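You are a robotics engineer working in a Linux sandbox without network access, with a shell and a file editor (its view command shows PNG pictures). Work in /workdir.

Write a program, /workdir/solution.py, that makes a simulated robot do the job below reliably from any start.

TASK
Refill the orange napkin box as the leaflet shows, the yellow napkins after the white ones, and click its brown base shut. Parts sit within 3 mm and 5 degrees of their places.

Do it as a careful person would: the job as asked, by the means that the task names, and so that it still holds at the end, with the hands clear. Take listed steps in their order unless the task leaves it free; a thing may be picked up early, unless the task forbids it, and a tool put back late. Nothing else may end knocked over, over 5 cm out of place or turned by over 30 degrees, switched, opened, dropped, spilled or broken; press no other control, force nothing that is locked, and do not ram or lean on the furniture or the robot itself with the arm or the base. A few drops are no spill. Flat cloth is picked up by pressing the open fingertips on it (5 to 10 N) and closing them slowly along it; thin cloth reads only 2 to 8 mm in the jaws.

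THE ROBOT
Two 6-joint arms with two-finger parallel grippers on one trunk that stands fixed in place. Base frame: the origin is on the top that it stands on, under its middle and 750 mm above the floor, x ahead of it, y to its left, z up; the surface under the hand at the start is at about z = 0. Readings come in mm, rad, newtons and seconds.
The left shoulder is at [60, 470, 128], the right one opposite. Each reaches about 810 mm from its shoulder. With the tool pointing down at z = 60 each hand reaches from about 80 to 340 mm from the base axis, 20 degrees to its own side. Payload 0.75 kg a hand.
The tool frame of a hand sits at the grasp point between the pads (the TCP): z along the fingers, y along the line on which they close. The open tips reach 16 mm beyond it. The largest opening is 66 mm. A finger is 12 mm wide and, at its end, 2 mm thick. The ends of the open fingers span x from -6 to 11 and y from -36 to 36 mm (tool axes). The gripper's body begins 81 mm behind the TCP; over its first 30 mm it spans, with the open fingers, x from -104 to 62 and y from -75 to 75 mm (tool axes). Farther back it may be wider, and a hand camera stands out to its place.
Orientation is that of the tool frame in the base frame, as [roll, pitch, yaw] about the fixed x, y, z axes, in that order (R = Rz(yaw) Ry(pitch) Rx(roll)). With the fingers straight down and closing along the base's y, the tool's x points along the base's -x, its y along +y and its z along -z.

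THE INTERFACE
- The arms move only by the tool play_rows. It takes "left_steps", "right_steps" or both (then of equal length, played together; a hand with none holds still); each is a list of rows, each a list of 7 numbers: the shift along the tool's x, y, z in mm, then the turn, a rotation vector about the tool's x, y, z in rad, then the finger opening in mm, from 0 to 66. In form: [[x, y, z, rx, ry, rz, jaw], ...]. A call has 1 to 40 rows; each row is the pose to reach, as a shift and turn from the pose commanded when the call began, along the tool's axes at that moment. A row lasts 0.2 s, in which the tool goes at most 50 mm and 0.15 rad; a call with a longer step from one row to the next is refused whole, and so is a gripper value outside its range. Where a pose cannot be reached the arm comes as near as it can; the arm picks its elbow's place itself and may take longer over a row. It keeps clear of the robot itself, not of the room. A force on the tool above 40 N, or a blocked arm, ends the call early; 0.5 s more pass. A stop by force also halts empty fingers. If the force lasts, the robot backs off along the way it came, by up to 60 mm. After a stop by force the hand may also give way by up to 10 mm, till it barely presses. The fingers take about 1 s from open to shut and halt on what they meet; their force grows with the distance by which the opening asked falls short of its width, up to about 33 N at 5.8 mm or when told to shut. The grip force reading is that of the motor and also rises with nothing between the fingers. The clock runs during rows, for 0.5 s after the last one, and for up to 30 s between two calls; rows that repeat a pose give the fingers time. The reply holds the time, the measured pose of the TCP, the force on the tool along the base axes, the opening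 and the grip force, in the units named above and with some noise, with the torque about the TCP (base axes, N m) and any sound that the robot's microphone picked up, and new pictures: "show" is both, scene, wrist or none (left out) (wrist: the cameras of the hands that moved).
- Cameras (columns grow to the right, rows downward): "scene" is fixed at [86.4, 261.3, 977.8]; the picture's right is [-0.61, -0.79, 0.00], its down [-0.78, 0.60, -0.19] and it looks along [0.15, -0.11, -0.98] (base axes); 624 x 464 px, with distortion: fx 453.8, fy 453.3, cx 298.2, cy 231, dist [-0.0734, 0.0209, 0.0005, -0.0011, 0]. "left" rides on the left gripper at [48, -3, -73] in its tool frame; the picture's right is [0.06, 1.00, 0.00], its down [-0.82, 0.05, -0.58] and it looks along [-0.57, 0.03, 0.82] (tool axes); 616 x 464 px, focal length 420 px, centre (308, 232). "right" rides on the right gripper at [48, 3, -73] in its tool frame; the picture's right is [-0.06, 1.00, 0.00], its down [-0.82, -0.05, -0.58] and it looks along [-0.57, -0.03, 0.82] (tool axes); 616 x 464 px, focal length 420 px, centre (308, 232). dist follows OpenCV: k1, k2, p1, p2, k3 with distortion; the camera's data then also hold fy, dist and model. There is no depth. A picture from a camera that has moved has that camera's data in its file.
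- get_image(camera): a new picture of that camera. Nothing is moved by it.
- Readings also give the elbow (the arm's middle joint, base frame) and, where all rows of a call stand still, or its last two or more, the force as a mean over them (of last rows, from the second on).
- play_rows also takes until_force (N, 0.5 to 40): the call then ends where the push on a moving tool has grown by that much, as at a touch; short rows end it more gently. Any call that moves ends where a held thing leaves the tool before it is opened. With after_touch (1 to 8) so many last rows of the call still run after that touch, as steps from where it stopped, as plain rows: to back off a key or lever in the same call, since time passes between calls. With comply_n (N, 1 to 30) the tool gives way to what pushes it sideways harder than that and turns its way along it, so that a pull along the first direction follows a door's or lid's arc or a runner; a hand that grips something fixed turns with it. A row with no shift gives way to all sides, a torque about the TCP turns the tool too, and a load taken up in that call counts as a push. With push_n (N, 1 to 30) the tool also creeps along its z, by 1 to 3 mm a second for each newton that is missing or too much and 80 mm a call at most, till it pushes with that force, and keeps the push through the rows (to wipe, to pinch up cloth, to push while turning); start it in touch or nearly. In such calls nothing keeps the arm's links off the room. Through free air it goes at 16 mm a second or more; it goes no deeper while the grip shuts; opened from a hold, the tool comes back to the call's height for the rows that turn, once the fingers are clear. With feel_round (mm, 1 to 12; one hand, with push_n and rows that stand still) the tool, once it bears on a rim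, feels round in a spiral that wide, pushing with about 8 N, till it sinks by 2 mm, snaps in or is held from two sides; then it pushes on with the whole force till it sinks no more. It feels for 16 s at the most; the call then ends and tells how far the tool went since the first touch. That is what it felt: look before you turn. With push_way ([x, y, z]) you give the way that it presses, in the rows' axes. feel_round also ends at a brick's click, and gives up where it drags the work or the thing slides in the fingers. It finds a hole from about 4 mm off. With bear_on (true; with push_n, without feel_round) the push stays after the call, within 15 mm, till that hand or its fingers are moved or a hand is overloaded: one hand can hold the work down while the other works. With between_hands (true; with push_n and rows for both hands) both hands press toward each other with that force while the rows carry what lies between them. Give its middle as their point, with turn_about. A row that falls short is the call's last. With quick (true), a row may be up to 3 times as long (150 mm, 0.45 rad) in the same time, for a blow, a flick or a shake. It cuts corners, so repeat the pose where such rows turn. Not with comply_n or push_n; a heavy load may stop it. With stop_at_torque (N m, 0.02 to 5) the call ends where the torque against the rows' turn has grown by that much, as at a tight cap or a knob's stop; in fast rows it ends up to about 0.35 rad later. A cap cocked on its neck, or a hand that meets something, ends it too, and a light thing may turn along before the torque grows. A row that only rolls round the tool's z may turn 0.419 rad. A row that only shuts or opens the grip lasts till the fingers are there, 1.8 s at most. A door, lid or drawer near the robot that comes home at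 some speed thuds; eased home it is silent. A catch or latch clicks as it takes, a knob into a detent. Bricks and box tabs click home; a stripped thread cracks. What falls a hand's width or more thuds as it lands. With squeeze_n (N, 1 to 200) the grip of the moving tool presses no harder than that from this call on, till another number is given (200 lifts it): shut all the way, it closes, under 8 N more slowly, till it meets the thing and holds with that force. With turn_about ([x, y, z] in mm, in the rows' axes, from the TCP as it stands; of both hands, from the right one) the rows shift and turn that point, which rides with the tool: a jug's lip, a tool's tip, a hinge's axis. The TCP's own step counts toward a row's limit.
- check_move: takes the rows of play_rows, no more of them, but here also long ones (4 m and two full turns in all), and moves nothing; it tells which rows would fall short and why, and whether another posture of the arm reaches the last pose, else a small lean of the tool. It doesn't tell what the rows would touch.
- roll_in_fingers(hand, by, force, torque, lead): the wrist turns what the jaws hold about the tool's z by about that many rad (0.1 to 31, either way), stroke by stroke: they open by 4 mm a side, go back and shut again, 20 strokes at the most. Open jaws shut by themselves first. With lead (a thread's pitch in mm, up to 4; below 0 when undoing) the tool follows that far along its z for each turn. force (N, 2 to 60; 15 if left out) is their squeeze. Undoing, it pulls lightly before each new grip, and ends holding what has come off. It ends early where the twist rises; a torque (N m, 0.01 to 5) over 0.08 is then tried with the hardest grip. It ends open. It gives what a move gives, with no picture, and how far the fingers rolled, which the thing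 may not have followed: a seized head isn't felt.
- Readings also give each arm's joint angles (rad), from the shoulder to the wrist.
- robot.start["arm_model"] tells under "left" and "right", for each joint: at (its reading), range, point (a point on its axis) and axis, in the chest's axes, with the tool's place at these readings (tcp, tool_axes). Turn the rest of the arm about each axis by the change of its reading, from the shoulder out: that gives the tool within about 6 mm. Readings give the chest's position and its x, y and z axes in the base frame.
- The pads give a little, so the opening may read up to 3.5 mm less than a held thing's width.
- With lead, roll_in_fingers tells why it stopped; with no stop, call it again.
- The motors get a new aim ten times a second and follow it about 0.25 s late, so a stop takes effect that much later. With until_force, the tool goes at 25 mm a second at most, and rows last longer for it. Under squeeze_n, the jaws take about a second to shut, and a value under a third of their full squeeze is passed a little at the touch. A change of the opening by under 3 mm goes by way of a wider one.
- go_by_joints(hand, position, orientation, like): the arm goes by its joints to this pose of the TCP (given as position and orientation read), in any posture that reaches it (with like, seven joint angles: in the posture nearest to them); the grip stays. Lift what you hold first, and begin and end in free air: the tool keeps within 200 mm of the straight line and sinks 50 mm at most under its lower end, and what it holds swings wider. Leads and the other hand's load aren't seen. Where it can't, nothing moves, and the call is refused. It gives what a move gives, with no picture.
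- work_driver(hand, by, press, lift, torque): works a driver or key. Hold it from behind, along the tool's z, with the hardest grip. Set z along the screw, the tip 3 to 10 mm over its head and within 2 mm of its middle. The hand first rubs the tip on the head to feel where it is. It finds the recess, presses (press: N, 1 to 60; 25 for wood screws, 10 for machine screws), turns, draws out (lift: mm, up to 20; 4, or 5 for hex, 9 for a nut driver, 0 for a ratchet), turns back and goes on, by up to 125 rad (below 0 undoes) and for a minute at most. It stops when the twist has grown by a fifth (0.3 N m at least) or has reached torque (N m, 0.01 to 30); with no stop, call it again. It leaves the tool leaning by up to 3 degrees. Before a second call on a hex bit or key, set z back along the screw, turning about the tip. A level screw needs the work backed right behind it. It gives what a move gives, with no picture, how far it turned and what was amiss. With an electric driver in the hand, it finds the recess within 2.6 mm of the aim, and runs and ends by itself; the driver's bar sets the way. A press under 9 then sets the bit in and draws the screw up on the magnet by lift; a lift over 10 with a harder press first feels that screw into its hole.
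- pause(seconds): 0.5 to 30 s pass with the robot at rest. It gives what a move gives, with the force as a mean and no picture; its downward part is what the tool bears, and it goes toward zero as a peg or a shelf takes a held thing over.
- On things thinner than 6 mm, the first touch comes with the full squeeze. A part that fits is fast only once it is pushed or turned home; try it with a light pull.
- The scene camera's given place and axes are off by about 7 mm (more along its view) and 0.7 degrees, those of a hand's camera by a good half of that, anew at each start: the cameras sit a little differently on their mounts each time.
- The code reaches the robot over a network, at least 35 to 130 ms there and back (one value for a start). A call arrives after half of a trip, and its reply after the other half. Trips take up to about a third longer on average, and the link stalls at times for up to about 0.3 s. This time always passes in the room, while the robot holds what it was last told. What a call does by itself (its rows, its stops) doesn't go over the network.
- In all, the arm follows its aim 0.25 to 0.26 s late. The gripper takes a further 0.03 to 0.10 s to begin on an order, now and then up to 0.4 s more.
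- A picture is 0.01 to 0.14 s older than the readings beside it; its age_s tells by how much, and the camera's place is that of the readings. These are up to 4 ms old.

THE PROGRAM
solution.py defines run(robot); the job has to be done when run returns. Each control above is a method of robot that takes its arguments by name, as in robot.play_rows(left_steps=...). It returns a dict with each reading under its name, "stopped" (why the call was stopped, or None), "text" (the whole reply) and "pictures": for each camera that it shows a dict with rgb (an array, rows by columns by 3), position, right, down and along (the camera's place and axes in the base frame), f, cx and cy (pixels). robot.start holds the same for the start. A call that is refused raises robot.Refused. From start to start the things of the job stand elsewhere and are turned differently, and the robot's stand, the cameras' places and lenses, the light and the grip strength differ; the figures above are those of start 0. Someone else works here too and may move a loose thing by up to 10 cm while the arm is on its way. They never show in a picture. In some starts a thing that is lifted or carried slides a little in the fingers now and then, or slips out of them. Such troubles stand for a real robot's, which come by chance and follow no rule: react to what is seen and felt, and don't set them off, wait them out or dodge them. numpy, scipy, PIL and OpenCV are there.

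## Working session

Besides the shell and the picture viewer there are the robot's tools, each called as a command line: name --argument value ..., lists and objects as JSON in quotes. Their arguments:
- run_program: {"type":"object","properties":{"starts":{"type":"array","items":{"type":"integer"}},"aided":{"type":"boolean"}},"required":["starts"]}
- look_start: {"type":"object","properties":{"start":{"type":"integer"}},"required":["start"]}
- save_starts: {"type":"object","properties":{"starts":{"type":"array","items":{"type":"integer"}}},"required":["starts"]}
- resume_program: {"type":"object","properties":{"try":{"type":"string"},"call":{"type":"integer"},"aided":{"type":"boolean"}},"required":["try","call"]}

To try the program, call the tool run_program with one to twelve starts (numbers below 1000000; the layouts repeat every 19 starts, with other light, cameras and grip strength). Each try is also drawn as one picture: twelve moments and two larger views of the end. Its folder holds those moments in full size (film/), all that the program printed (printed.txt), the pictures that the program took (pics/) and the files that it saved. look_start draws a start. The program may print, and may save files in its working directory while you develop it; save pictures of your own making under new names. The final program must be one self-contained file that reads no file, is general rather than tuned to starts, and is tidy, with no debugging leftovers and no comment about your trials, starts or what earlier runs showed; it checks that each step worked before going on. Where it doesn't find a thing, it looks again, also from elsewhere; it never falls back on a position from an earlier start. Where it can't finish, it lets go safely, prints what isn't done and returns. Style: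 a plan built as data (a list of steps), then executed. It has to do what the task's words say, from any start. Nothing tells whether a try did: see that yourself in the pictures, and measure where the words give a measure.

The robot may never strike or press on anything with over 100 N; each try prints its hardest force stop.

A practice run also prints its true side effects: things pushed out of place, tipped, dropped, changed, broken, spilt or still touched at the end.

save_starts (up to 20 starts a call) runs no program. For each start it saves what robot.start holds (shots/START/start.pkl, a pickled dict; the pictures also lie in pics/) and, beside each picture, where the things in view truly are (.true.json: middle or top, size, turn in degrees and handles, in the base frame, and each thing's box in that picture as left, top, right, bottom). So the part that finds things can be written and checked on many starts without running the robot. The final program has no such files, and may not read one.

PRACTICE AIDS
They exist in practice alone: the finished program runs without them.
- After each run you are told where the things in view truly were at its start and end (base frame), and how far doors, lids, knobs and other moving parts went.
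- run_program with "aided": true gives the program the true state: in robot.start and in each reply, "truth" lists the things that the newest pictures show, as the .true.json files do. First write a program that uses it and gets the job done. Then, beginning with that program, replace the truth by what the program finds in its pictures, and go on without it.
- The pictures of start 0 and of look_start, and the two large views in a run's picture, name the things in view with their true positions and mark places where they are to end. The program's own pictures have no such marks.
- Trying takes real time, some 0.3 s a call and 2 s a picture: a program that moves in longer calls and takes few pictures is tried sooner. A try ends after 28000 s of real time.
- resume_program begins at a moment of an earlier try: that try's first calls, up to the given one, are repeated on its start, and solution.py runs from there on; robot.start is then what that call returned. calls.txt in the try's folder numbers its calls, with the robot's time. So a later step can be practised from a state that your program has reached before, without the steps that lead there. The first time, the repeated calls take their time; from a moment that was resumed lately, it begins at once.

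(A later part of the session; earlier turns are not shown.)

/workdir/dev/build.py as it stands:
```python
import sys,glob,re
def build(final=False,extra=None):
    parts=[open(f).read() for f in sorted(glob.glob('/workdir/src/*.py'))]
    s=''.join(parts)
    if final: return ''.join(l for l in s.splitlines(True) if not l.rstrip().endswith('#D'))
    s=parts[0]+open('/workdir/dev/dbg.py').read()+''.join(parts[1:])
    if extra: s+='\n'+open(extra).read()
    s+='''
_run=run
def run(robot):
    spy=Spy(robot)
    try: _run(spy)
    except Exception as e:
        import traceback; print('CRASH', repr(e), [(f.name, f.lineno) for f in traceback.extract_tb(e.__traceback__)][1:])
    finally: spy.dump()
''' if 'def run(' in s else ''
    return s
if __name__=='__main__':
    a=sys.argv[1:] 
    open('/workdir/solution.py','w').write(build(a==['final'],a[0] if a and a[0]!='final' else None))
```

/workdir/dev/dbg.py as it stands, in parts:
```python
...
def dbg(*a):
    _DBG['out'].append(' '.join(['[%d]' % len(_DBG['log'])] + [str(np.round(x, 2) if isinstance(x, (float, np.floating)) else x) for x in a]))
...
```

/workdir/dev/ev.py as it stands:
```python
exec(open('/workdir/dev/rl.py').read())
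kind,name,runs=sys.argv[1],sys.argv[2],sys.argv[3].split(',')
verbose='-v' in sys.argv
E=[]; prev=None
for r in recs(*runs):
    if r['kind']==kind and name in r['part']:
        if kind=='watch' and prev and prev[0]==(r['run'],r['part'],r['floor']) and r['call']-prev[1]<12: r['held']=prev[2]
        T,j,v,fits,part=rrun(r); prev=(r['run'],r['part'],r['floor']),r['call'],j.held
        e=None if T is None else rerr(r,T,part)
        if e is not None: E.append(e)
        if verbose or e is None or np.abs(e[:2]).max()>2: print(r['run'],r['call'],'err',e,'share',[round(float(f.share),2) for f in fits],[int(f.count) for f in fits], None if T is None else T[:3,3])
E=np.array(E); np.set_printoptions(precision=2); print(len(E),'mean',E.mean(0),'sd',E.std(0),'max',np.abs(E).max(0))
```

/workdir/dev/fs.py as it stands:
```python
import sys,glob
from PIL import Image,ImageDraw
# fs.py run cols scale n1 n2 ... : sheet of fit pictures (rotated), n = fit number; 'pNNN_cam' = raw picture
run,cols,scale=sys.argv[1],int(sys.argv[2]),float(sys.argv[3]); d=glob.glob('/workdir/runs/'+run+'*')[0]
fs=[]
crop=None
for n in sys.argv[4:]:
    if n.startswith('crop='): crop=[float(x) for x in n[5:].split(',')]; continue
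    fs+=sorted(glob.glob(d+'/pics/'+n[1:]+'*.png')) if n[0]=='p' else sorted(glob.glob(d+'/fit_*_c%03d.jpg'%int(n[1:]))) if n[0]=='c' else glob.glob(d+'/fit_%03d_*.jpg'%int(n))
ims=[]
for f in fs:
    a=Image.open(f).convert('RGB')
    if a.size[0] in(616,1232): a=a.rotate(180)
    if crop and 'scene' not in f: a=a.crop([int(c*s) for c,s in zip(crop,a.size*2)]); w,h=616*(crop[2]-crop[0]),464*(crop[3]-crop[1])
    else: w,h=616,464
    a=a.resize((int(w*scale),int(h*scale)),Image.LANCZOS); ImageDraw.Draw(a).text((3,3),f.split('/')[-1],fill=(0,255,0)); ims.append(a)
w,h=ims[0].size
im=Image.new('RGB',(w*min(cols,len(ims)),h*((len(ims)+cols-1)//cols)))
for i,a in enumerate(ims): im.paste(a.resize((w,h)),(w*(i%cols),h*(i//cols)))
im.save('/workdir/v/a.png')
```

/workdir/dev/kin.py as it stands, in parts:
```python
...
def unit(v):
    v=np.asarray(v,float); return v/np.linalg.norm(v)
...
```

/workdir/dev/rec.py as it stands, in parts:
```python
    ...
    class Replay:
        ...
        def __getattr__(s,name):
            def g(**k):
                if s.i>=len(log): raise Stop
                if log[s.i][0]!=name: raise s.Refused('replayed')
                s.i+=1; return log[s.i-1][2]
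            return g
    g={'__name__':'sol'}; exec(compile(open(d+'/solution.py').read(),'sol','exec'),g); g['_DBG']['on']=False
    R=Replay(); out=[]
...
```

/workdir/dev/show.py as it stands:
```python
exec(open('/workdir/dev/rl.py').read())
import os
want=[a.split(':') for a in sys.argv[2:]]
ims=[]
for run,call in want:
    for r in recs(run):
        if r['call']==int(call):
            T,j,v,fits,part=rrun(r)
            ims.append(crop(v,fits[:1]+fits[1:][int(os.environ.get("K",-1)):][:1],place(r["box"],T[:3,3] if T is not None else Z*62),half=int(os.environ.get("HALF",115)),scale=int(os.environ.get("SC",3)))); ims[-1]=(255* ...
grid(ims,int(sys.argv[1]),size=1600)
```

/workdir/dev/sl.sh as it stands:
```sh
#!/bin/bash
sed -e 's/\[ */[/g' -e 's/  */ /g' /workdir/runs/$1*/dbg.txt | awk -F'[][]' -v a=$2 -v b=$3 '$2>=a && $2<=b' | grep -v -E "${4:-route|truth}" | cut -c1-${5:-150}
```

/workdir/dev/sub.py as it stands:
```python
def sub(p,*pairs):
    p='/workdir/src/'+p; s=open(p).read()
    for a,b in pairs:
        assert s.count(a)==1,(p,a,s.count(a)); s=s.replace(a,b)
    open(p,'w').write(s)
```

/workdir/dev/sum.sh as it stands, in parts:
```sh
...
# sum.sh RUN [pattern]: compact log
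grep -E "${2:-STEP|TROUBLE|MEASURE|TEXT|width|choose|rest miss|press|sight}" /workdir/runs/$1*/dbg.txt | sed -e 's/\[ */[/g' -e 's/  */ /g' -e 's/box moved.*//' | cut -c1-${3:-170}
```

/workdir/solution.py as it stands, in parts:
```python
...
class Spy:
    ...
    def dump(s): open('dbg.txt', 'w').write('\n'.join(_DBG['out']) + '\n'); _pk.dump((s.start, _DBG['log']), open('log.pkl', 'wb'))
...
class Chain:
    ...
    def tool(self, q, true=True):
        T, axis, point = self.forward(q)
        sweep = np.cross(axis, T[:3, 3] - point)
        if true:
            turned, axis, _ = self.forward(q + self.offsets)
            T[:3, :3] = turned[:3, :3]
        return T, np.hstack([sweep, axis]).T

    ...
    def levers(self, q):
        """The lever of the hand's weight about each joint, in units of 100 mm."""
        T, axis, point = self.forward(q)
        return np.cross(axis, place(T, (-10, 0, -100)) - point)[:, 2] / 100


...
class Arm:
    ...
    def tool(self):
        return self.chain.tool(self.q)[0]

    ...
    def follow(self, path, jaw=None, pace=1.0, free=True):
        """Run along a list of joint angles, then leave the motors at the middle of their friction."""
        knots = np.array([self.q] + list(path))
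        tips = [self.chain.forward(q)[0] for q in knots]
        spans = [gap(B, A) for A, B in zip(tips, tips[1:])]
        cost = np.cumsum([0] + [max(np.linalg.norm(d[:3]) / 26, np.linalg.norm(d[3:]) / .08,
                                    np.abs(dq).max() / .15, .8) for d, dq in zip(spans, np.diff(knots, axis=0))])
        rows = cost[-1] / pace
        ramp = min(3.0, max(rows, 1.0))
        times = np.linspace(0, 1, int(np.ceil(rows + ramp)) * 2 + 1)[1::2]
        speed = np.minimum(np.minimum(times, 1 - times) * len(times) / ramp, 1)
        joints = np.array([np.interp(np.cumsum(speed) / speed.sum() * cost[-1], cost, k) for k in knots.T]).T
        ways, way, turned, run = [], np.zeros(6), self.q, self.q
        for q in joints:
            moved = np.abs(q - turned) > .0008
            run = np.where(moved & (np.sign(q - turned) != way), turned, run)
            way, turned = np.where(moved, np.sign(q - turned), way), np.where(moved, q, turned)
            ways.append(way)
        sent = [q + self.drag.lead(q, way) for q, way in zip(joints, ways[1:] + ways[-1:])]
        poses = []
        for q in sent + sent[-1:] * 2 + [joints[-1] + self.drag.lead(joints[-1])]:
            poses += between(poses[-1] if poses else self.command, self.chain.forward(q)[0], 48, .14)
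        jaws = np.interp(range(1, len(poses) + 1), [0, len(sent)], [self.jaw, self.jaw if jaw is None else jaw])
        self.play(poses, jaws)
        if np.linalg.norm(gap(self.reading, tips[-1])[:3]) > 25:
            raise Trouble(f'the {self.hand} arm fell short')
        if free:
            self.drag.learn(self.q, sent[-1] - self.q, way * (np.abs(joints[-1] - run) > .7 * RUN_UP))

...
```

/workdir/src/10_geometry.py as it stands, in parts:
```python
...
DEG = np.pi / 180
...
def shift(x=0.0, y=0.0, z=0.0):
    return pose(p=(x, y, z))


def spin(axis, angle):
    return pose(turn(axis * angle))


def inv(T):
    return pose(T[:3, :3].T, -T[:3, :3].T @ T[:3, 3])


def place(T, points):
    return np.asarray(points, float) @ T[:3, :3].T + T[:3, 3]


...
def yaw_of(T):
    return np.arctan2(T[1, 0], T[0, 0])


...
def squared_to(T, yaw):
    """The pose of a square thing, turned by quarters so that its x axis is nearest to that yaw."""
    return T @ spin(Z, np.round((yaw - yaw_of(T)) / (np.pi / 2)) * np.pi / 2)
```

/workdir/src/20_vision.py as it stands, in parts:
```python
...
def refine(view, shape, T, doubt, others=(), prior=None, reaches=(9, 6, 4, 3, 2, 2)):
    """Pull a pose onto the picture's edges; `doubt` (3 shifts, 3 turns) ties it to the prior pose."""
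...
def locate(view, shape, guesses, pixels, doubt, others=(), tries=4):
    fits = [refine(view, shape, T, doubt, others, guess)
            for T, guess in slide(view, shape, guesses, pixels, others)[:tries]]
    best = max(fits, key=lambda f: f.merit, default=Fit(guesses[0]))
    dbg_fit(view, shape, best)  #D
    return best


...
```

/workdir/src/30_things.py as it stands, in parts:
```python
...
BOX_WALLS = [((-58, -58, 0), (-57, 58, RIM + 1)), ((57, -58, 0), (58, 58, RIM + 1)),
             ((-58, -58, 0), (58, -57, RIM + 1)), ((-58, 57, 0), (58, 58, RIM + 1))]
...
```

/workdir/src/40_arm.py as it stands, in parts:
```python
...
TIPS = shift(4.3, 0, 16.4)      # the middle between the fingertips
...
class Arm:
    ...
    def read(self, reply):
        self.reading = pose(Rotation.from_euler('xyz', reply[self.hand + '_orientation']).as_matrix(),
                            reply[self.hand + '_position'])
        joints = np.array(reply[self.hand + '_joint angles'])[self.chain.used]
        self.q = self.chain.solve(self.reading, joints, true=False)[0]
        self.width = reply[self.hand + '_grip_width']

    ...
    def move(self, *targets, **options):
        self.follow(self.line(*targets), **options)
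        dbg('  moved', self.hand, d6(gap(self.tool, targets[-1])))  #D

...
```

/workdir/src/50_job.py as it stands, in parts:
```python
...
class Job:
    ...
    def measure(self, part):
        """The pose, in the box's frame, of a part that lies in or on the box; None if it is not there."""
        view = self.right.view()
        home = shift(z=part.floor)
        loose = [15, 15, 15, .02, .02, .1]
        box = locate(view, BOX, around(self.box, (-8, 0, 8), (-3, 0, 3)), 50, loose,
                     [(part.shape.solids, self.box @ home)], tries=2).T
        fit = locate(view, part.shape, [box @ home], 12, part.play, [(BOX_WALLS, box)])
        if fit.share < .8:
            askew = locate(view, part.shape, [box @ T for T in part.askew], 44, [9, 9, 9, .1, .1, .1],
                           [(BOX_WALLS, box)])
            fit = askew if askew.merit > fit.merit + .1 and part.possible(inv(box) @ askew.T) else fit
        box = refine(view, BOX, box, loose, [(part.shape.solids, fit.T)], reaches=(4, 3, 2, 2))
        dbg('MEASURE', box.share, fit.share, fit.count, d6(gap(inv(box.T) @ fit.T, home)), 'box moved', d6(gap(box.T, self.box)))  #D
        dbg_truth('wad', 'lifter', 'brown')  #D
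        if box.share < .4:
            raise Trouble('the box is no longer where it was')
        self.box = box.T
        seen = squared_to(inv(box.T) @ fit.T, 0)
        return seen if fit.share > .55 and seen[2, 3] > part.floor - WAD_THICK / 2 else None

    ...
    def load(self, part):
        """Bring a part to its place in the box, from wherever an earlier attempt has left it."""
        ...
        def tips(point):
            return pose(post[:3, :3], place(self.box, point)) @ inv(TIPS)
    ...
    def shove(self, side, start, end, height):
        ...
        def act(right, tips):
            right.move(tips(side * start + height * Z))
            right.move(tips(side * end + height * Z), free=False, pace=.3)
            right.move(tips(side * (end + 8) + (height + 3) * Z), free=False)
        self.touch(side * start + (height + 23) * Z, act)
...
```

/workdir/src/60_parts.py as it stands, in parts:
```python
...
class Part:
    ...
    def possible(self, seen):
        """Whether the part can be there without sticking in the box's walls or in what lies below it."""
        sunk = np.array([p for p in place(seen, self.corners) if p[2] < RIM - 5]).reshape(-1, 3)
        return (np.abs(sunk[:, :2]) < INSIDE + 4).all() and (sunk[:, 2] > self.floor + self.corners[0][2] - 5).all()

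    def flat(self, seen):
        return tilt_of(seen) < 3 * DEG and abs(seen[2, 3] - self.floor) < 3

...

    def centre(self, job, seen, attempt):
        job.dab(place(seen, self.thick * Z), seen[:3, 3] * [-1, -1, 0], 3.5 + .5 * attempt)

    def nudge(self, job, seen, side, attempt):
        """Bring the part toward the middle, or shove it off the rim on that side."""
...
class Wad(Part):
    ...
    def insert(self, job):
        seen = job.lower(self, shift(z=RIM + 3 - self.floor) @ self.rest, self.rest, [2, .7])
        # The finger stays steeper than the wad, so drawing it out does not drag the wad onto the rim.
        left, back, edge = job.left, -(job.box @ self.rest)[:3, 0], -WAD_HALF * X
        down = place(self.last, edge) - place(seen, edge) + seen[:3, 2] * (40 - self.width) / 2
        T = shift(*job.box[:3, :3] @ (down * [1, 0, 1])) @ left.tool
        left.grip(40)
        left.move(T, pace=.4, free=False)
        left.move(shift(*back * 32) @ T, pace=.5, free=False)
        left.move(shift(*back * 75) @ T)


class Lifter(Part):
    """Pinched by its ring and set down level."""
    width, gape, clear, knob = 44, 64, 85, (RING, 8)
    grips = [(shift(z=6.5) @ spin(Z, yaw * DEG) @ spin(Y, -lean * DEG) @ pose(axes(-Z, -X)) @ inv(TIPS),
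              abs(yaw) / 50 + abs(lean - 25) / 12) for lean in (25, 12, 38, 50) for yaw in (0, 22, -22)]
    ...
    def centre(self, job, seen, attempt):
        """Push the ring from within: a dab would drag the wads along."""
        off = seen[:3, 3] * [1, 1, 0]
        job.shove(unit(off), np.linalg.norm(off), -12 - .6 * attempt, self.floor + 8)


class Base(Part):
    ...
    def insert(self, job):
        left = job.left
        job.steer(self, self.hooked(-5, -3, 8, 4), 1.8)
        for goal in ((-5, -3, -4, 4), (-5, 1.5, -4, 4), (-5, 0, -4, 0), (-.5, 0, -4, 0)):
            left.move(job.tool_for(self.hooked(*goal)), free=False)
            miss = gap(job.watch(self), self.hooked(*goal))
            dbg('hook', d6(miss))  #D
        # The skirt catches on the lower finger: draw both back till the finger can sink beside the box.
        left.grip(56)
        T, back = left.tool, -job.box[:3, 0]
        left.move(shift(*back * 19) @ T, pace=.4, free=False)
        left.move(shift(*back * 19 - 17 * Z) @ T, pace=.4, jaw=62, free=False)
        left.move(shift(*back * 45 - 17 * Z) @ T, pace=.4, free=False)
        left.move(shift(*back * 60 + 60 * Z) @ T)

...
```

```bash
cd /workdir && dev/sl.sh 018_start17 184 194 "route|truth" 140; python3 - <<'E'
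import pickle,numpy as np
start,log=pickle.load(open('/workdir/runs/018_start17/log.pkl','rb'))
for i in range(186,194):
    n,k,r=log[i-1]
    if n!='get_image': print(i,n,list(k),r['time_s'],r['left_position'],r['left_orientation'],r['left_contact_force'],[ (t['name'][:6],t['centre']) for t in r.get('truth') or [] if 'board' in t['name'] or 'orange' in t['name']])
    else: print(i,n,[ (t['name'][:6],t['centre'],t.get('yaw'),t.get('size')) for t in r.get('truth') or [] if 'board' in t['name'] or 'orange' in t['name']])
E
python3 dev/fs.py 018_start17 2 0.9 c186 c193
```

```text
[184] moved left [1.1 0. -1.6] [-0. -0.2 0.1]
[185] watch 1.0 57.0 [0.6 -0.2 0. ] [0. -0. 0.2] | 0.61 88.52 [-0.6 0.2 -0.6] [0.3 0. 0. ]
[185] hook [-0.4 0.1 -2.2] [0.1 0.3 -0.1]
[186] moved left [0.2 0.9 -1.1] [0. 0.2 0. ]
[187] watch 1.0 53.0 [0.3 -0.8 0. ] [0. -0. 0.] | 0.64 110.12 [0.2 0.2 -0. ] [0.1 0. 0.1]
[187] hook [-1.9 -0.3 -1.1] [-0.2 0. 0.2]
[189] moved left [0.3 0.2 -1.1] [-0.2 0. -0.1]
[190] moved left [0.5 0.3 -0.3] [-0. -0. -0.]
[191] moved left [0.1 -1.5 3.1] [-0.7 -0. 0.2]
[192] moved left [0.9 0.9 -1. ] [0. -0. -0.1]
[193] MEASURE 1.0 0.94 142.0 [-0.4 0.2 0.6] [0.1 -0.2 0.1] box moved [0.1 -0.1 0.4] [0.2 -0.2 0. ]
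[193] STEP click the base shut
[193] go left 0.0 [14. -31. 113. -1. 101. 15.]
186 play_rows ['left_steps'] 332.6 [232.7, -76.9, 100.8] [1.89, 0.03, -0.213] [-2.2, 2.8, -1.9] [('orange', [226.0, -131.0, 30.0]), ('refill', [277.0, 219.0, 19.0])]
187 get_image [('orange', [226.0, -131.0, 30.0], 79.0, [116.0, 116.0, 60.0]), ('refill', [277.0, 219.0, 19.0], -93.0, [420.0, 140.0, 38.0])]
188 play_rows ['left_steps'] 334.7 [232.2, -76.8, 100.6] [1.894, 0.03, -0.216] [0.1, 3.4, -1.1] [('orange', [226.0, -131.0, 30.0]), ('refill', [277.0, 219.0, 19.0])]
189 play_rows ['left_steps'] 337.3 [235.9, -57.9, 99.5] [1.89, 0.03, -0.218] [-0.1, -0.5, -1.0] [('orange', [226.0, -131.0, 30.0]), ('refill', [277.0, 219.0, 19.0])]
190 play_rows ['left_steps'] 339.9 [236.1, -57.8, 83.3] [1.89, 0.03, -0.215] [0.5, -1.3, -0.9] [('orange', [226.0, -131.0, 30.0]), ('refill', [277.0, 219.0, 19.0])]
191 play_rows ['left_steps'] 342.8 [240.3, -34.0, 86.8] [1.876, 0.028, -0.211] [2.0, -3.8, 1.9] [('orange', [226.0, -131.0, 30.0]), ('refill', [280.0, 236.0, 19.0])]
192 play_rows ['left_steps'] 345.6 [243.7, -16.8, 159.7] [1.902, 0.032, -0.22] [0.5, -1.9, -0.7] [('orange', [226.0, -131.0, 30.0]), ('refill', [280.0, 236.0, 19.0])]
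193 get_image [('orange', [226.0, -131.0, 30.0], 79.0, [116.0, 116.0, 60.0]), ('refill', [280.0, 236.0, 19.0], -93.0, [420.0, 140.0, 38.0])]
```

View /workdir/v/a.png

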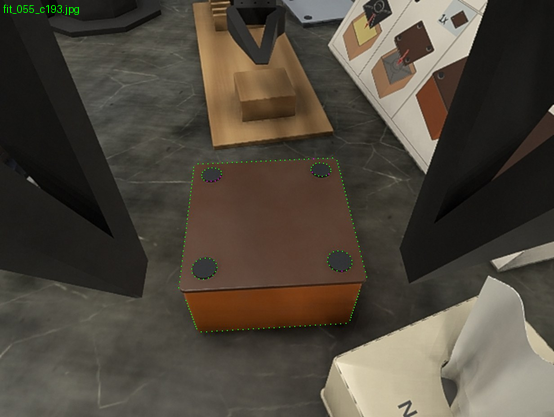

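```bash
cd /workdir && cat > dev/dabs.py <<'E'
import sys,glob,pickle,re,numpy as np
np.set_printoptions(precision=1,suppress=True)
def vec(s): return np.array(s.split(),float)
for d in [d for p in sys.argv[1:] for d in sorted(glob.glob('/workdir/runs/'+p+'*'))]:
    L=open(d+'/dbg.txt').read().splitlines(); step='';prev=None;dab=None;side=0
    start,log=pickle.load(open(d+'/log.pkl','rb'))
    def tr(c):
        T=log[c-1][2].get('truth') or []; b=[t for t in T if t['name']=='orange napkin box']
        if not b: return []
        b=b[0]; a=np.radians(side); R=np.array([[np.cos(a),np.sin(a)],[-np.sin(a),np.cos(a)]])
        W=sorted([(t['centre'][2],R@np.subtract(t['centre'],b['centre'])[:2]) for t in T if 'wad' in t['name'] and np.hypot(*np.subtract(t['centre'],b['centre'])[:2])<9],key=lambda w:w[0])
        return np.array([w[1] for w in W])
    for k,l in enumerate(L):
        m=re.match(r'\[(\d+)\] +(\w+)(.*)',l)
        if not m: continue
        c=int(m[1]); V=re.findall(r'\[([^\]]*)\]',m[3])
        if m[2]=='STEP': step=m[3][9:15];prev=None
        if m[2]=='choose': side=float(m[3].split('side')[1])
        if m[2]=='dab': dab=(vec(V[0]),vec(V[1])[2],V[2].split(',')[2],c)
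        if m[2]=='MEASURE':
            now=vec(V[0])[:2]
            if dab and prev is not None:
                a,b=tr(pc),tr(c); low=(b-a)[:-1,0] if len(a)==len(b) and len(a) else None
                print(d[-11:],step,'side',int(side),'by',dab[0][:2],'got',now-prev,'F',dab[2],'lower',low)
            prev,pc,dab=now,c,None
E
python3 dev/dabs.py 016 017 018 | sed 's/  */ /g'
```

```text
/016_start0 yellow side -30 by [ 2.1 -0.9] got [ 1. -0.2] F 6.3 lower [0. 0.]
016_start11 first side -84 by [ 2. -0.8] got [ 0.8 -0.5] F 8.6 lower []
/016_start3 first side -60 by [1.5 1.6] got [ 0.6 -0.1] F 8.1 lower []
/016_start3 second side -60 by [ 2.1 -1.6] got [ 1.2 -1. ] F 8.1 lower [1.3]
/016_start4 first side -74 by [ 2.6 -1.2] got [ 1.3 -0.2] F 7.1 lower []
/016_start8 second side -94 by [ 3. -0.7] got [ 0.4 -0.4] F 6.4 lower [1.1]
/016_start8 second side -94 by [ 2.6 -0.3] got [1.1 0.7] F 7.0 lower [-0.1]
/016_start9 second side -169 by [ 2.2 -1.4] got [ 1.3 -0.1] F 7.2 lower [2.]
/016_start9 lifter side -169 by [ 0.5 -3.2] got [-0.4 -1.9] F 5.5 lower [ 0. -0.2]
017_start12 second side -120 by [2.6 0.5] got [ 1.6 -0.2] F 10.6 lower [2.2]
017_start14 first side -22 by [-2. -0.] got [0. 1.2] F 3.4 lower []
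017_start14 first side -22 by [-2. -0.] got [-5.7 1.8] F 7.4 lower []
017_start14 first side -22 by [2.6 0.1] got [ 5.4 -1.6] F 5.4 lower []
017_start14 first side -22 by [-2. -0.] got [ 1.1 -1.8] F 8.8 lower []
017_start14 first side -22 by [-2. -0.] got [-6.6 3.6] F 6.9 lower []
017_start15 second side -100 by [ 2.4 -0.1] got [ 1. -0.3] F 6.5 lower [0.2]
/017_start5 first side -52 by [ 2.3 -0.1] got [ 1.7 -0.3] F 9.2 lower []
/017_start7 first side -100 by [ 2.6 -0.3] got [ 2.1 -1. ] F 8.7 lower []
018_start16 first side -82 by [ 2.6 -1.1] got [0.8 0.6] F 4.3 lower []
018_start16 first side -82 by [ 1.8 -1.7] got [ 0.9 -1.3] F 4.9 lower []
018_start16 second side -81 by [ 2.3 -0.4] got [ 1.6 -0.4] F 6.8 lower [0.8]
018_start17 first side -99 by [ 3.4 -0.5] got [ 1.5 -0.5] F 5.2 lower []
018_start17 first side -99 by [ 1.9 -0. ] got [2.3 0.3] F 5.4 lower []
018_start18 first side -127 by [3.1 0.4] got [ 0. -0.2] F 6.3 lower []
018_start18 first side -127 by [3.1 0.6] got [1.9 0.6] F 6.6 lower []
018_start18 second side -127 by [2.9 0.9] got [1.6 0.1] F 6.5 lower [1.6]
018_start20 first side -103 by [ 3.1 -0.1] got [ 3. -0.4] F 6.7 lower []
018_start20 second side -103 by [3.1 1. ] got [2.9 1.2] F 9.4 lower [2.9]
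018_start20 yellow side -103 by [ 2.2 -0.4] got [ 2.3 -1.2] F 9.4 lower [0. 0.]
018_start33 first side -23 by [2.2 0.2] got [ 0.3 -0.1] F 5.0 lower []
018_start33 first side -23 by [1.9 0.3] got [ 0.4 -0.4] F 6.3 lower []
018_start33 second side -23 by [ 2.4 -0.2] got [ 0.4 -0.7] F 6.6 lower [0.]
018_start33 second side -23 by [2. 0.5] got [0.2 0. ] F 3.1 lower [0.]
018_start34 first side -99 by [2.7 0.5] got [1.3 0.5] F 7.4 lower []
018_start34 second side -100 by [3. 0.3] got [0.4 0.9] F 5.5 lower [-0.2]
018_start34 second side -100 by [ 2.6 -0.6] got [ 1. -0.2] F 7.3 lower [1.]
```

```bash
cd /workdir && for d in runs/017* runs/018*; do echo -n "${d##*/} "; awk '/STEP lay the lifter/{f=1} /STEP set the/{f=0} f' $d/dbg.txt | grep -E "choose|rest miss|MEASURE|width" | sed -e 's/\[ */[/g' -e 's/  */ /g' -e 's/box moved.*//' | awk '/choose/{printf "side %s ", $NF} /width/{printf "w%s ",$3} /rest miss/{printf "R%s %s %s ",$4,$5,$6} /MEASURE/{printf "M%s %s ",$6,$7} END{print ""}'; done
```

```text
017_start12 side -119.95 w43.9 R[0.6 0.5 1.9] M[1.2 0.6 
017_start13 side -36.48 w43.9 R[1.5 -0.4 -1. R[-1.1 1.9 -1.2] R[0.2 -0.4 -1.7] M[2.3 -0.9 M[2.9 -1. M[-1.1 1.3 
017_start14 side -22.63 w44.0 R[1.3 0.5 0.6] R[1.1 -0.1 0.5] M[-0.1 0.5 
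017_start15 side -10.86 w43.6 R[7.4 -1.5 4.6] R[-1.9 -1.8 1.6] R[0.6 0.7 1. M[2.9 0.3 M[0.2 0.5 
017_start5 side -51.81 w43.8 R[-1.1 0.4 -0. M[0.3 0.7 
017_start7 side -100.52 w43.7 R[0.4 0.6 0.1] M[-0.7 0.9 
018_start16 side -82.02 w44.0 R[-1.4 -0.6 0.4] R[-1.2 -0. 0.5] M[-1.6 -0.2 
018_start17 side -100.45 w43.6 R[1.4 0.7 8.6] R[0.3 -0.1 1.3] M[1. 0.9 
018_start18 side -127.58 w43.9 R[0.5 -0.1 1.3] M[0.1 -0.2 
018_start20 side -14.22 w44.1 R[-1. 0.9 -0.5] R[-0.4 1.9 0.1] R[-0.4 1.4 0.5] M[-0.8 2.2 M[1.6 -3.1 M[0.6 -3.5 M[2. -3.2 M[1.1 1.3 
018_start33 side -23.17 w44.0 R[1.1 0.2 3.8] M[-1. 2.2 M[-1. 0.5 
018_start34 side -10.38 w44.1 R[0.7 0.5 0.5] M[-3. 1.8 M[3.5 -1.3 M[4.2 -0.9 M[-0.1 1.2 
```

```bash
cd /workdir && cat > /tmp/e5.py <<'E'
import sys,glob,pickle,re,numpy as np
np.set_printoptions(precision=1,suppress=True)
for d in [d for p in sys.argv[1:] for d in sorted(glob.glob('/workdir/runs/'+p+'*'))]:
    txt=open(d+'/dbg.txt').read(); seg=txt[txt.index('STEP lay the lifter'):txt.index('STEP set the')]
    side=float(re.findall(r'side (\S+)',seg)[-1]); c,R=re.findall(r'\[(\d+)\] rest miss \[([^\]]*)\]',seg)[-1]; c=int(c)
    start,log=pickle.load(open(d+'/log.pkl','rb')); a=np.radians(side); Rm=np.array([[np.cos(a),np.sin(a)],[-np.sin(a),np.cos(a)]]); out=[]
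    for i in range(c,c+4):
        r=log[i-1][2]; T=r['truth']; b=[t for t in T if t['name']=='orange napkin box'][0]; l=[t for t in T if t['name']=='lifter plate'][0]
        e=np.subtract(l['centre'],b['centre']); out.append('%s z%d t%d'%(Rm@e[:2],e[2]+30,l['tilt']))
    r0,r1,r2=[log[c+k][2] for k in(-2,0,1)]
    print(d[-11:],int(side),'R',R,*out,'| hand open',Rm@np.subtract(r1['left_position'],r0['left_position'])[:2],'up',Rm@np.subtract(r2['left_position'],r1['left_position'])[:2],'ori',np.degrees(r1['left_orientation']).round())
E
python3 /tmp/e5.py 017 018 | sed -e 's/\[ */[/g' -e 's/  */ /g'
```

```text
017_start12 -119 R 0.6 0.5 1.9 [2.2 0.1] z55 t1 [1.7 1. ] z51 t0 [1.7 1. ] z51 t0 [1.7 1. ] z51 t0 | hand open [0. 0.6] up [-1.2 0.1] ori [179. 24. 54.]
017_start13 -36 R 0.2 -0.4 -1.7 [0.8 0.6] z52 t0 [1.4 -0.2] z51 t0 [1.4 -0.2] z51 t0 [1.4 -0.2] z51 t0 | hand open [-0.7 0.4] up [-0.7 -0.2] ori [-175. 25. 150.]
017_start14 -22 R 1.1 -0.1 0.5 [0. 0.] z52 t1 [0. 0.] z51 t0 [0. 0.] z51 t0 [0. 0.] z51 t0 | hand open [-0.3 -0.2] up [0.8 -0.1] ori [177. 24. 155.]
017_start15 -10 R 0.6 0.7 1. [2.9 0.6] z58 t0 [2.9 0.6] z51 t0 [2.9 0.6] z51 t0 [2.9 0.6] z51 t0 | hand open [0. -0.2] up [-0.7 0.5] ori [179. 18. 169.]
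/017_start5 -51 R -1.1 0.4 -0. [2. 1.] z55 t0 [2. 1.] z51 t0 [2. 1.] z51 t0 [2. 1.] z51 t0 | hand open [0.1 0.1] up [0.2 -0.2] ori [-180. 22. 129.]
/017_start7 -100 R 0.4 0.6 0.1 [-1.2 0.8] z52 t1 [-1.2 0.8] z51 t0 [-1.2 0.8] z51 t0 [-1.2 0.8] z51 t0 | hand open [0.7 0.8] up [1.1 0.5] ori [178. 25. 76.]
018_start16 -82 R -1.2 -0. 0.5 [-0.1 -1. ] z54 t0 [-0.1 -1. ] z51 t0 [-0.1 -1. ] z51 t0 [-0.1 -1. ] z51 t0 | hand open [-0. -1.] up [-0.9 -0.2] ori [-178. 20. 99.]
018_start17 -100 R 0.3 -0.1 1.3 [0.8 1.2] z54 t0 [0.8 1.2] z51 t0 [0.8 1.2] z51 t0 [0.8 1.2] z51 t0 | hand open [0.2 0.1] up [1.3 -0.2] ori [-179. 22. 84.]
018_start18 -127 R 0.5 -0.1 1.3 [0. 0.] z54 t0 [0. 0.] z51 t0 [0. 0.] z51 t0 [0. 0.] z51 t0 | hand open [-0.3 0.1] up [-0.3 0.8] ori [-180. 24. 51.]
018_start20 -14 R -0.4 1.4 0.5 [-1.5 1.7] z52 t0 [-1.5 1.7] z51 t0 [-1.5 1.7] z51 t0 [-1.5 1.7] z51 t0 | hand open [0.3 -0.1] up [-0.2 0.4] ori [177. 28. 169.]
018_start33 -23 R 1.1 0.2 3.8 [-1.2 2.8] z54 t0 [-1.2 2.8] z51 t0 [-1.2 2.8] z51 t0 [-1.2 2.8] z51 t0 | hand open [0.3 0.1] up [0.8 -0.4] ori [177. 25. 154.]
018_start34 -10 R 0.7 0.5 0.5 [-0.2 1. ] z52 t0 [-0.2 1. ] z51 t0 [-0.2 1. ] z51 t0 [-0.2 1. ] z51 t0 | hand open [-0.1 -0.1] up [-0.1 -0.5] ori [180. 26. 170.]
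```

```bash
cd /workdir && python3 dev/ev.py measure lifter 015,016,017,018 -v | sed -e 's/\[ */[/g' -e 's/  */ /g' | cut -c1-120; SC=4 HALF=100 K=0 python3 dev/show.py 2 $(python3 - <<'E'
import pickle
R=[r for r in pickle.load(open('/workdir/runs/018_start34/rec.pkl','rb')) if 'lifter' in r['part'] and r['kind']=='measure']
R2=[r for r in pickle.load(open('/workdir/runs/018_start33/rec.pkl','rb')) if 'lifter' in r['part'] and r['kind']=='watch']
print('018_start34:%d 018_start33:%d'%(R[0]['call'],R2[-1]['call']))
E
)
```

```text
015_start6 153 err [-0.1 -0.3 0.5 0.5] share [0.9, 0.86] [202, 122] [2.1 -0.6 44.4]
016_start0 152 err [-1.4 0.1 0.4 0.6] share [0.83, 0.88] [185, 127] [-0.1 -0.3 44.3]
016_start11 153 err [0.7 -0.1 0.6 0.2] share [0.96, 0.85] [191, 120] [1.8 0.8 44.4]
016_start3 149 err [0. 0.1 0.5 1. ] share [0.85, 0.82] [192, 118] [0.3 -1.3 44.3]
016_start4 145 err [-0.1 0.3 0.5 0.6] share [0.96, 0.85] [217, 121] [0.8 0. 44.3]
016_start8 157 err [0.7 -0.1 0.4 0.5] share [0.78, 0.82] [155, 101] [0.8 -1.1 44.2]
016_start9 171 err [0.2 0.1 0.6 0.3] share [0.98, 0.85] [195, 106] [-0.5 3.2 44.4]
016_start9 172 err [0.1 0.1 0.6 0.3] share [0.98, 0.84] [194, 105] [-0.5 3.2 44.4]
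016_start9 179 err [-0. 0.2 0.6 0.3] share [0.99, 0.82] [197, 103] [-0.9 1.3 44.5]
017_start12 139 err [-0.3 -0.5 0.5 0.3] share [0.98, 0.87] [220, 125] [1.4 0.6 44.3]
017_start13 152 err [-0.3 -0.1 0.7 1.1] share [0.79, 0.77, 0.78] [157, 106, 98] [0.9 -0.3 44.6]
017_start13 163 err [-0.2 -0.7 0.7 1.2] share [0.77, 0.71, 0.78] [153, 101, 102] [0.5 -0. 44.6]
017_start13 171 err [-0.1 -0.3 0.8 1.1] share [0.78, 0.84] [154, 121] [-1.4 1.4 44.7]
017_start14 166 err [-0. 0.5 0.6 0.4] share [0.78, 0.83] [154, 102] [-0.1 0.6 44.5]
017_start15 143 err [-0.3 -0.4 0.6 0.4] share [0.89, 0.86] [177, 121] [2.7 0.2 44.5]
017_start15 156 err [0.2 -0.5 0.8 0.8] share [0.84, 0.88] [167, 125] [-0.1 0.6 44.6]
017_start5 134 err [-0.6 -0.3 0.5 0.8] share [0.87, 0.82] [196, 115] [1.3 0.6 44.4]
017_start7 140 err [0.6 0.1 0.6 0.2] share [0.98, 0.86] [220, 124] [-0.6 0.8 44.5]
018_start16 163 err [-1.5 0.8 -1.1 0.1] share [0.84, 0.76, 0.87] [190, 111, 127] [-1.6 -0.2 42.8]
018_start17 156 err [0.2 -0.2 0.5 0.1] share [0.99, 0.81] [196, 98] [1. 0.9 44.4]
018_start18 151 err [0.1 -0.2 0.5 0.1] share [0.99, 0.9] [223, 130] [0.1 -0.2 44.4]
018_start20 170 err [0.7 0.4 0.7 0.3] share [0.94, 0.83] [186, 103] [-0.8 2.2 44.5]
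018_start20 181 err [-0.3 0.5 0.6 0.4] share [0.95, 0.84] [187, 98] [1.6 -3.1 44.5]
018_start20 189 err [0.6 0.6 0.7 0.4] share [0.96, 0.82] [189, 98] [0.6 -3.5 44.5]
018_start20 197 err [0.1 0.4 0.7 0.4] share [0.96, 0.79, 0.82] [190, 92, 96] [2. -3.2 44.5]
018_start20 205 err [0.4 0.1 0.7 0.3] share [0.96, 0.85] [189, 102] [1.1 1.3 44.5]
018_start33 158 err [0.2 -0.6 0.7 0.2] share [0.91, 0.82] [180, 101] [-1. 2.2 44.5]
018_start33 169 err [0.3 -0.1 0.7 0.3] share [0.9, 0.84] [178, 103] [-1. 0.5 44.5]
018_start34 152 err [-2.7 0.7 -1.6 0.9] share [0.89, 0.74, 0.89] [177, 106, 127] [-3. 1.8 42.2]
018_start34 163 err [0.3 0.2 0.6 0.5] share [0.87, 0.88] [173, 102] [3.5 -1.3 44.5]
018_start34 171 err [3.2 -1.1 2.5 0.4] share [0.87, 0.74, 0.88] [172, 104, 120] [4.2 -0.9 46.4]
018_start34 179 err [-0.9 1. -0.6 0.9] share [0.86, 0.75, 0.86] [170, 106, 120] [-0.1 1.2 43.3]
32 mean [-0. 0.01 0.51 0.5 ] sd [0.91 0.45 0.63 0.31] max [3.22 1.07 2.51 1.24]
```

View /workdir/v/a.png

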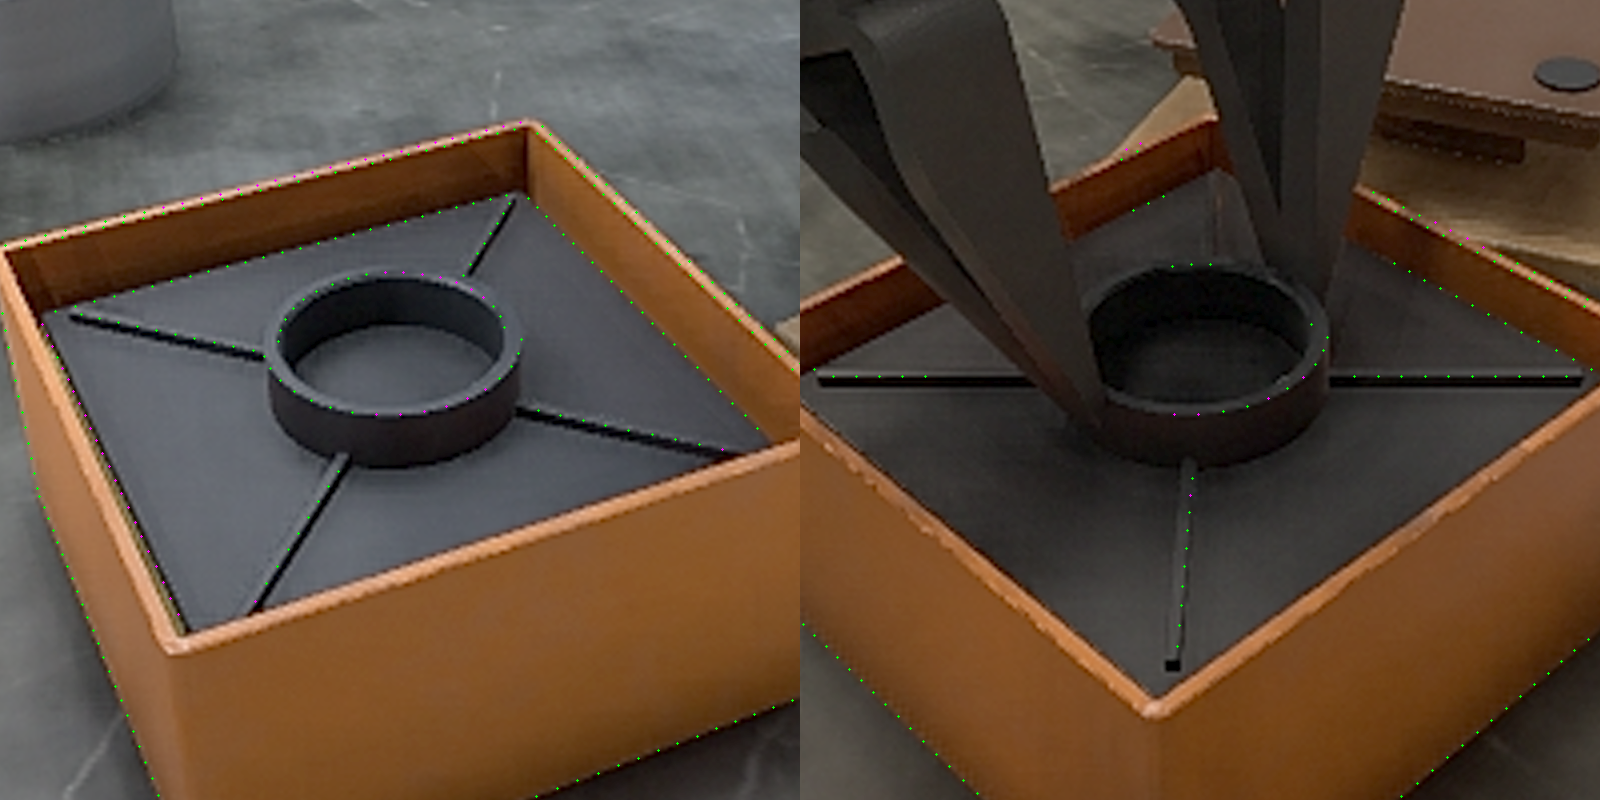

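```bash
cd /workdir && cat > dev/moves.py <<'E'
# moves.py RUNS: replay and record every follow() -> moves.pkl
import sys,glob,pickle,os
for d in [d for p in sys.argv[1:] for d in sorted(glob.glob('/workdir/runs/'+p+'*'))]:
    if os.path.exists(d+'/moves.pkl'): continue
    start,log=pickle.load(open(d+'/log.pkl','rb'))
    class Stop(BaseException): pass
    class Replay:
        class Refused(Exception): pass
        def __init__(s): s.start=start; s.i=0
        def __getattr__(s,name):
            def g(**k):
                if s.i>=len(log): raise Stop
                if log[s.i][0]!=name: raise s.Refused('replayed')
                s.i+=1; return log[s.i-1][2]
            return g
    src=open(d+'/solution.py').read()
    src=src.replace("        if free:\n","        OUT.append(dict(hand=self.hand,call=self.robot.i,q=self.q,goal=joints[-1],lead=sent[-1]-self.q,way=way,run=np.abs(joints[-1]-run),free=free,lever=self.chain.levers(self.q),J=self.chain.tool(self.q)[1],jaw=self.jaw,who=sys._getframe(2).f_code.co_name+':'+sys._getframe(1).f_code.co_name))\n        if free:\n")
    out=[]; g={'__name__':'sol','OUT':out,'sys':sys}; exec(compile(src,'sol','exec'),g); g['_DBG']['on']=False
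    try: g['_run'](Replay())
    except Stop: pass
    pickle.dump(out,open(d+'/moves.pkl','wb')); print(d,len(out))
E
(python3 dev/moves.py 017 016_start0 016_start11 016_start3 & python3 dev/moves.py 018 016_start4 016_start8 016_start9; wait) | grep -c runs
cat > /tmp/e6.py <<'E'
import pickle,numpy as np
np.set_printoptions(precision=1,suppress=True,linewidth=200)
M=pickle.load(open('/workdir/runs/018_start33/moves.pkl','rb'))
for m in M:
    if m['hand']=='right' and (m['call']<60 or 200<m['call']<240): print(m['call'],m['who'][:14],int(m['free']),'lev',m['lever'][1:3],'lead',(m['lead']*1000)[:3],m['way'][:3].astype(int),'run',(m['run']*1000)[1:3].round(),'err',((m['q']-m['goal'])*1000)[:3])
E
python3 /tmp/e6.py | sed -e 's/\[ */[/g' -e 's/  */ /g'
```

```text
18
4 travel:settle 1 lev [-3.9 -3.1] lead [2.4 -3.7 1.8] [1 1 1] run [15. 15.] err [0.6 1.6 -3.1]
12 go:travel 1 lev [-3.9 -3.1] lead [1.1 -14.9 -16.4] [0 0 -1] run [1. 212.] err [-1.4 -3.5 5.5]
15 travel:settle 1 lev [-4.3 -2.9] lead [2.9 -0.8 -2.8] [1 1 1] run [16. 289.] err [-0.3 -4.7 3.8]
41 touch:move 1 lev [-4.8 -3.1] lead [2.5 -8.9 -11.2] [1 1 -1] run [122. 76.] err [0.3 4.9 -5.7]
42 touch:settle 1 lev [-4.8 -2.8] lead [3.1 -2.4 -8.7] [1 1 1] run [94. 171.] err [-0.5 -4.6 8.5]
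43 touch:settle 1 lev [-4.8 -2.8] lead [3.9 -6.9 0.3] [1 1 1] run [15. 14.] err [-1. 2.5 -5.9]
44 act:move 0 lev [-4.8 -2.8] lead [-2.2 -5.2 6.5] [-1 1 1] run [13. 29.] err [-0.2 -0.5 -8.8]
45 act:move 0 lev [-4.8 -2.8] lead [-1. -43.6 -15.4] [-1 -1 -1] run [18. 25.] err [-1.4 2.9 2.2]
46 touch:move 0 lev [-4.8 -3.1] lead [0.2 -44.1 -13.1] [0 -1 -1] run [103. 160.] err [0.4 3.6 -0.3]
47 touch:settle 1 lev [-4.3 -2.9] lead [0.5 -8.8 1.1] [1 1 1] run [16. 16.] err [2.9 4.8 -3.1]
49 touch:move 1 lev [-4.8 -3.1] lead [3.4 -3. -16.8] [1 1 -1] run [114. 68.] err [-1.6 -5.3 4.9]
50 touch:settle 1 lev [-4.8 -2.8] lead [0.9 -4.1 -0.9] [1 1 1] run [105. 160.] err [1.7 -1.2 -1.5]
51 act:move 0 lev [-4.8 -2.8] lead [-3.8 -2.4 6.5] [-1 1 1] run [17. 26.] err [-0.3 -2.2 -8.1]
52 act:move 0 lev [-4.8 -2.8] lead [1.5 -44.9 -10.5] [1 -1 -1] run [18. 27.] err [0.3 6.2 -3.7]
53 touch:move 0 lev [-4.8 -3.1] lead [-1.5 -40.9 -11.9] [0 -1 -1] run [104. 157.] err [0.4 2.3 -2.6]
54 touch:settle 1 lev [-4.4 -2.9] lead [3.3 -12.6 -3.9] [1 1 1] run [16. 16.] err [-1.6 9.3 2.6]
207 touch:move 1 lev [-4.2 -2.9] lead [2.4 -42.4 3.1] [1 -1 1] run [280. 673.] err [-0.9 7.3 -3.8]
208 touch:settle 1 lev [-4.2 -2.8] lead [3.5 -2.5 4. ] [1 1 1] run [26. 79.] err [-1.5 -6.2 -2.8]
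209 touch:settle 1 lev [-4.2 -2.8] lead [1.3 -5.8 2.7] [1 1 1] run [15. 15.] err [1.6 1.3 0.1]
210 act:move 1 lev [-4.2 -2.7] lead [-3.4 -0.2 -2.1] [-1 1 1] run [26. 40.] err [-0.4 -5. 4.7]
211 act:move 0 lev [-4.3 -2.7] lead [3.9 -5. -9.6] [1 1 -1] run [37. 55.] err [-1.9 2.4 -2.7]
212 act:move 0 lev [-4.3 -2.7] lead [-3.1 -41.1 7.5] [-1 -1 1] run [29. 33.] err [-0.7 4.9 -7.5]
213 touch:move 0 lev [-4.3 -2.9] lead [3. -37.4 -16.5] [1 -1 -1] run [56. 111.] err [-1. 1.1 4. ]
214 touch:settle 1 lev [-4.9 -2.9] lead [3.4 -22.1 -0.7] [1 -1 1] run [16. 16.] err [-1.4 -18.9 1. ]
216 touch:move 1 lev [-4.3 -2.9] lead [1.5 -33.8 -4.2] [1 -1 1] run [262. 672.] err [1.2 9.4 3.9]
217 touch:settle 1 lev [-4.3 -2.8] lead [0.5 -6.3 4.8] [1 1 1] run [23. 72.] err [1.6 6.1 -7.3]
218 act:move 1 lev [-4.3 -2.7] lead [-3. -7.3 8.8] [-1 1 1] run [21. 48.] err [-1.6 3.3 -7.5]
219 act:move 0 lev [-4.4 -2.8] lead [3.8 -4.4 -11.7] [1 1 -1] run [38. 57.] err [-2.7 -1.5 4.8]
220 act:move 0 lev [-4.3 -2.8] lead [-2.6 -40.3 3.2] [-1 -1 1] run [25. 27.] err [-2. 6. 2.3]
221 touch:move 0 lev [-4.3 -2.9] lead [-1.2 -37.6 -14.3] [0 -1 -1] run [62. 113.] err [-0.5 3.4 7.3]
222 touch:settle 1 lev [-4.9 -2.9] lead [2.9 -23.5 3.6] [1 -1 1] run [16. 16.] err [-1.7 -13.4 2. ]
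224 touch:move 1 lev [-4.9 -3. ] lead [1.5 -4.9 -1. ] [1 1 1] run [39. 356.] err [0.7 4.7 5.7]
225 touch:settle 1 lev [-4.9 -3. ] lead [2.4 -7.2 4.8] [1 1 1] run [16. 79.] err [-0.7 4.1 -3.3]
226 act:move 1 lev [-4.9 -2.9] lead [3.1 -0.6 -5.4] [1 1 1] run [17. 48.] err [-0.9 -4.8 8.6]
227 act:move 0 lev [-4.9 -2.9] lead [-5.2 -3.4 -12.8] [-1 1 -1] run [12. 20.] err [1.5 0.6 -1.4]
228 act:move 0 lev [-4.9 -2.9] lead [2.6 -38.4 2.2] [1 -1 1] run [8. 3.] err [-0.5 8.3 -3.6]
229 touch:move 0 lev [-4.9 -3. ] lead [-0.9 -41.5 -13.5] [0 -1 -1] run [48. 121.] err [0.1 11.3 -0.9]
230 touch:settle 1 lev [-4.9 -2.9] lead [3.5 -16.3 -8.1] [1 -1 1] run [16. 16.] err [-1.3 -13.8 6.6]
232 touch:move 1 lev [-5.1 -3. ] lead [1.1 -5.9 0.8] [1 1 1] run [46. 268.] err [1.7 9. -5.8]
233 touch:settle 1 lev [-5. -3.] lead [2.2 -1. -6.4] [1 1 1] run [16. 113.] err [-0.3 -1.1 4.5]
234 act:move 0 lev [-5.1 -2.9] lead [-0.6 -0.1 4.8] [0 1 1] run [14. 25.] err [-0.3 -1.4 -9.2]
237 touch:move 0 lev [-5.1 -3. ] lead [-0.8 -45.7 -12.8] [0 -1 -1] run [37. 129.] err [0. 20.2 -4.5]
238 touch:settle 1 lev [-4.9 -2.9] lead [1.5 -29.7 2.2] [1 -1 1] run [16. 16.] err [0.5 4.7 -6.6]
```

```bash
cd /workdir && python3 - <<'E'
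exec(open('/workdir/dev/sub.py').read())
sub('50_job.py',
("""        fit = locate(view, part.shape, [box @ home], 12, part.play, [(BOX_WALLS, box)])
        if fit.share < .8:
            askew = locate(view, part.shape, [box @ T for T in part.askew], 44, [9, 9, 9, .1, .1, .1],
                           [(BOX_WALLS, box)])
            fit = askew if askew.merit > fit.merit + .1 and part.possible(inv(box) @ askew.T) else fit
""","""        walls = [(BOX_WALLS, box)]
        fit = locate(view, part.shape, [box @ home], 12, part.play, walls)
        if fit.share < .8:
            free = locate(view, part.shape, [box @ T for T in part.askew], 44, [9, 9, 9, .1, .1, .1], walls)
            if part.flat(inv(box) @ free.T):
                free = refine(view, part.shape, free.T, part.play, walls, squared_to(box @ home, yaw_of(free.T)), (3, 2, 2))
                fit = max(fit, free, key=lambda f: f.merit)
            elif free.merit > fit.merit + .1 and part.possible(inv(box) @ free.T):
                fit = free
"""),
("""            right.move(tips(side * start + height * Z))
""","""            right.move(tips(side * start + height * Z), pace=.5)
"""),
("tips(side * (end + 8) + (height + 3) * Z), free=False)","tips(side * (end + 8) + (height + 8) * Z), free=False)"),
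)
sub('60_parts.py',
("""    def centre(self, job, seen, attempt):
        job.dab(place(seen, self.thick * Z), seen[:3, 3] * [-1, -1, 0], 3.5 + .5 * attempt)

""",""),
("""        left.move(shift(*back * 75) @ T)
""","""        left.move(shift(*back * 75) @ T)

    def centre(self, job, seen, attempt):
        \"\"\"Drag the wad only part of the way, since the one below it may follow. Each new try pulls further.\"\"\"
        off = seen[:3, 3] * [1, 1, 0]
        job.dab(place(seen, self.thick * Z), -.6 * off - unit(off) * (.5 + .6 * attempt), 3.5 + .5 * attempt)
"""),
("-12 - .6 * attempt, self.floor + 8)","-12 - .6 * attempt, self.floor + 9.5)"),
("""        left.move(shift(*back * 19 - 17 * Z) @ T, pace=.4, jaw=62, free=False)
        left.move(shift(*back * 45 - 17 * Z) @ T, pace=.4, free=False)
""","""        # Steeper about that finger, the hand's rail passes over the pedestal.
        finger = shift(*(T @ TIPS)[:3, 3] - 28 * Z)
        T = finger @ spin(job.box[:3, 1], 6 * DEG) @ inv(finger) @ T
        left.move(shift(*back * 19 - 17 * Z) @ T, pace=.4, jaw=62, free=False)
        left.move(shift(*back * 45 - 17 * Z) @ T, pace=.4, free=False)
"""),
)
E
python3 dev/ev.py measure lifter 015,016,017,018 | tail -4;  python3 dev/ev.py measure base 015,016,017,018 | tail -3; python3 dev/ev.py measure wad 017,018 | tail; python3 dev/build.py
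```

```text
32 mean [ 0.11 -0.02  0.61  0.49] sd [0.44 0.36 0.1  0.29] max [1.37 0.67 0.83 1.23]
39 mean [-0.42 -0.06  0.68  0.49] sd [0.37 0.26 0.64 0.34] max [1.42 1.22 2.51 1.1 ]
63 mean [-0.02  0.1   0.46  0.07] sd [0.5  0.45 0.04 0.04] max [1.36 1.24 0.54 0.19]
```

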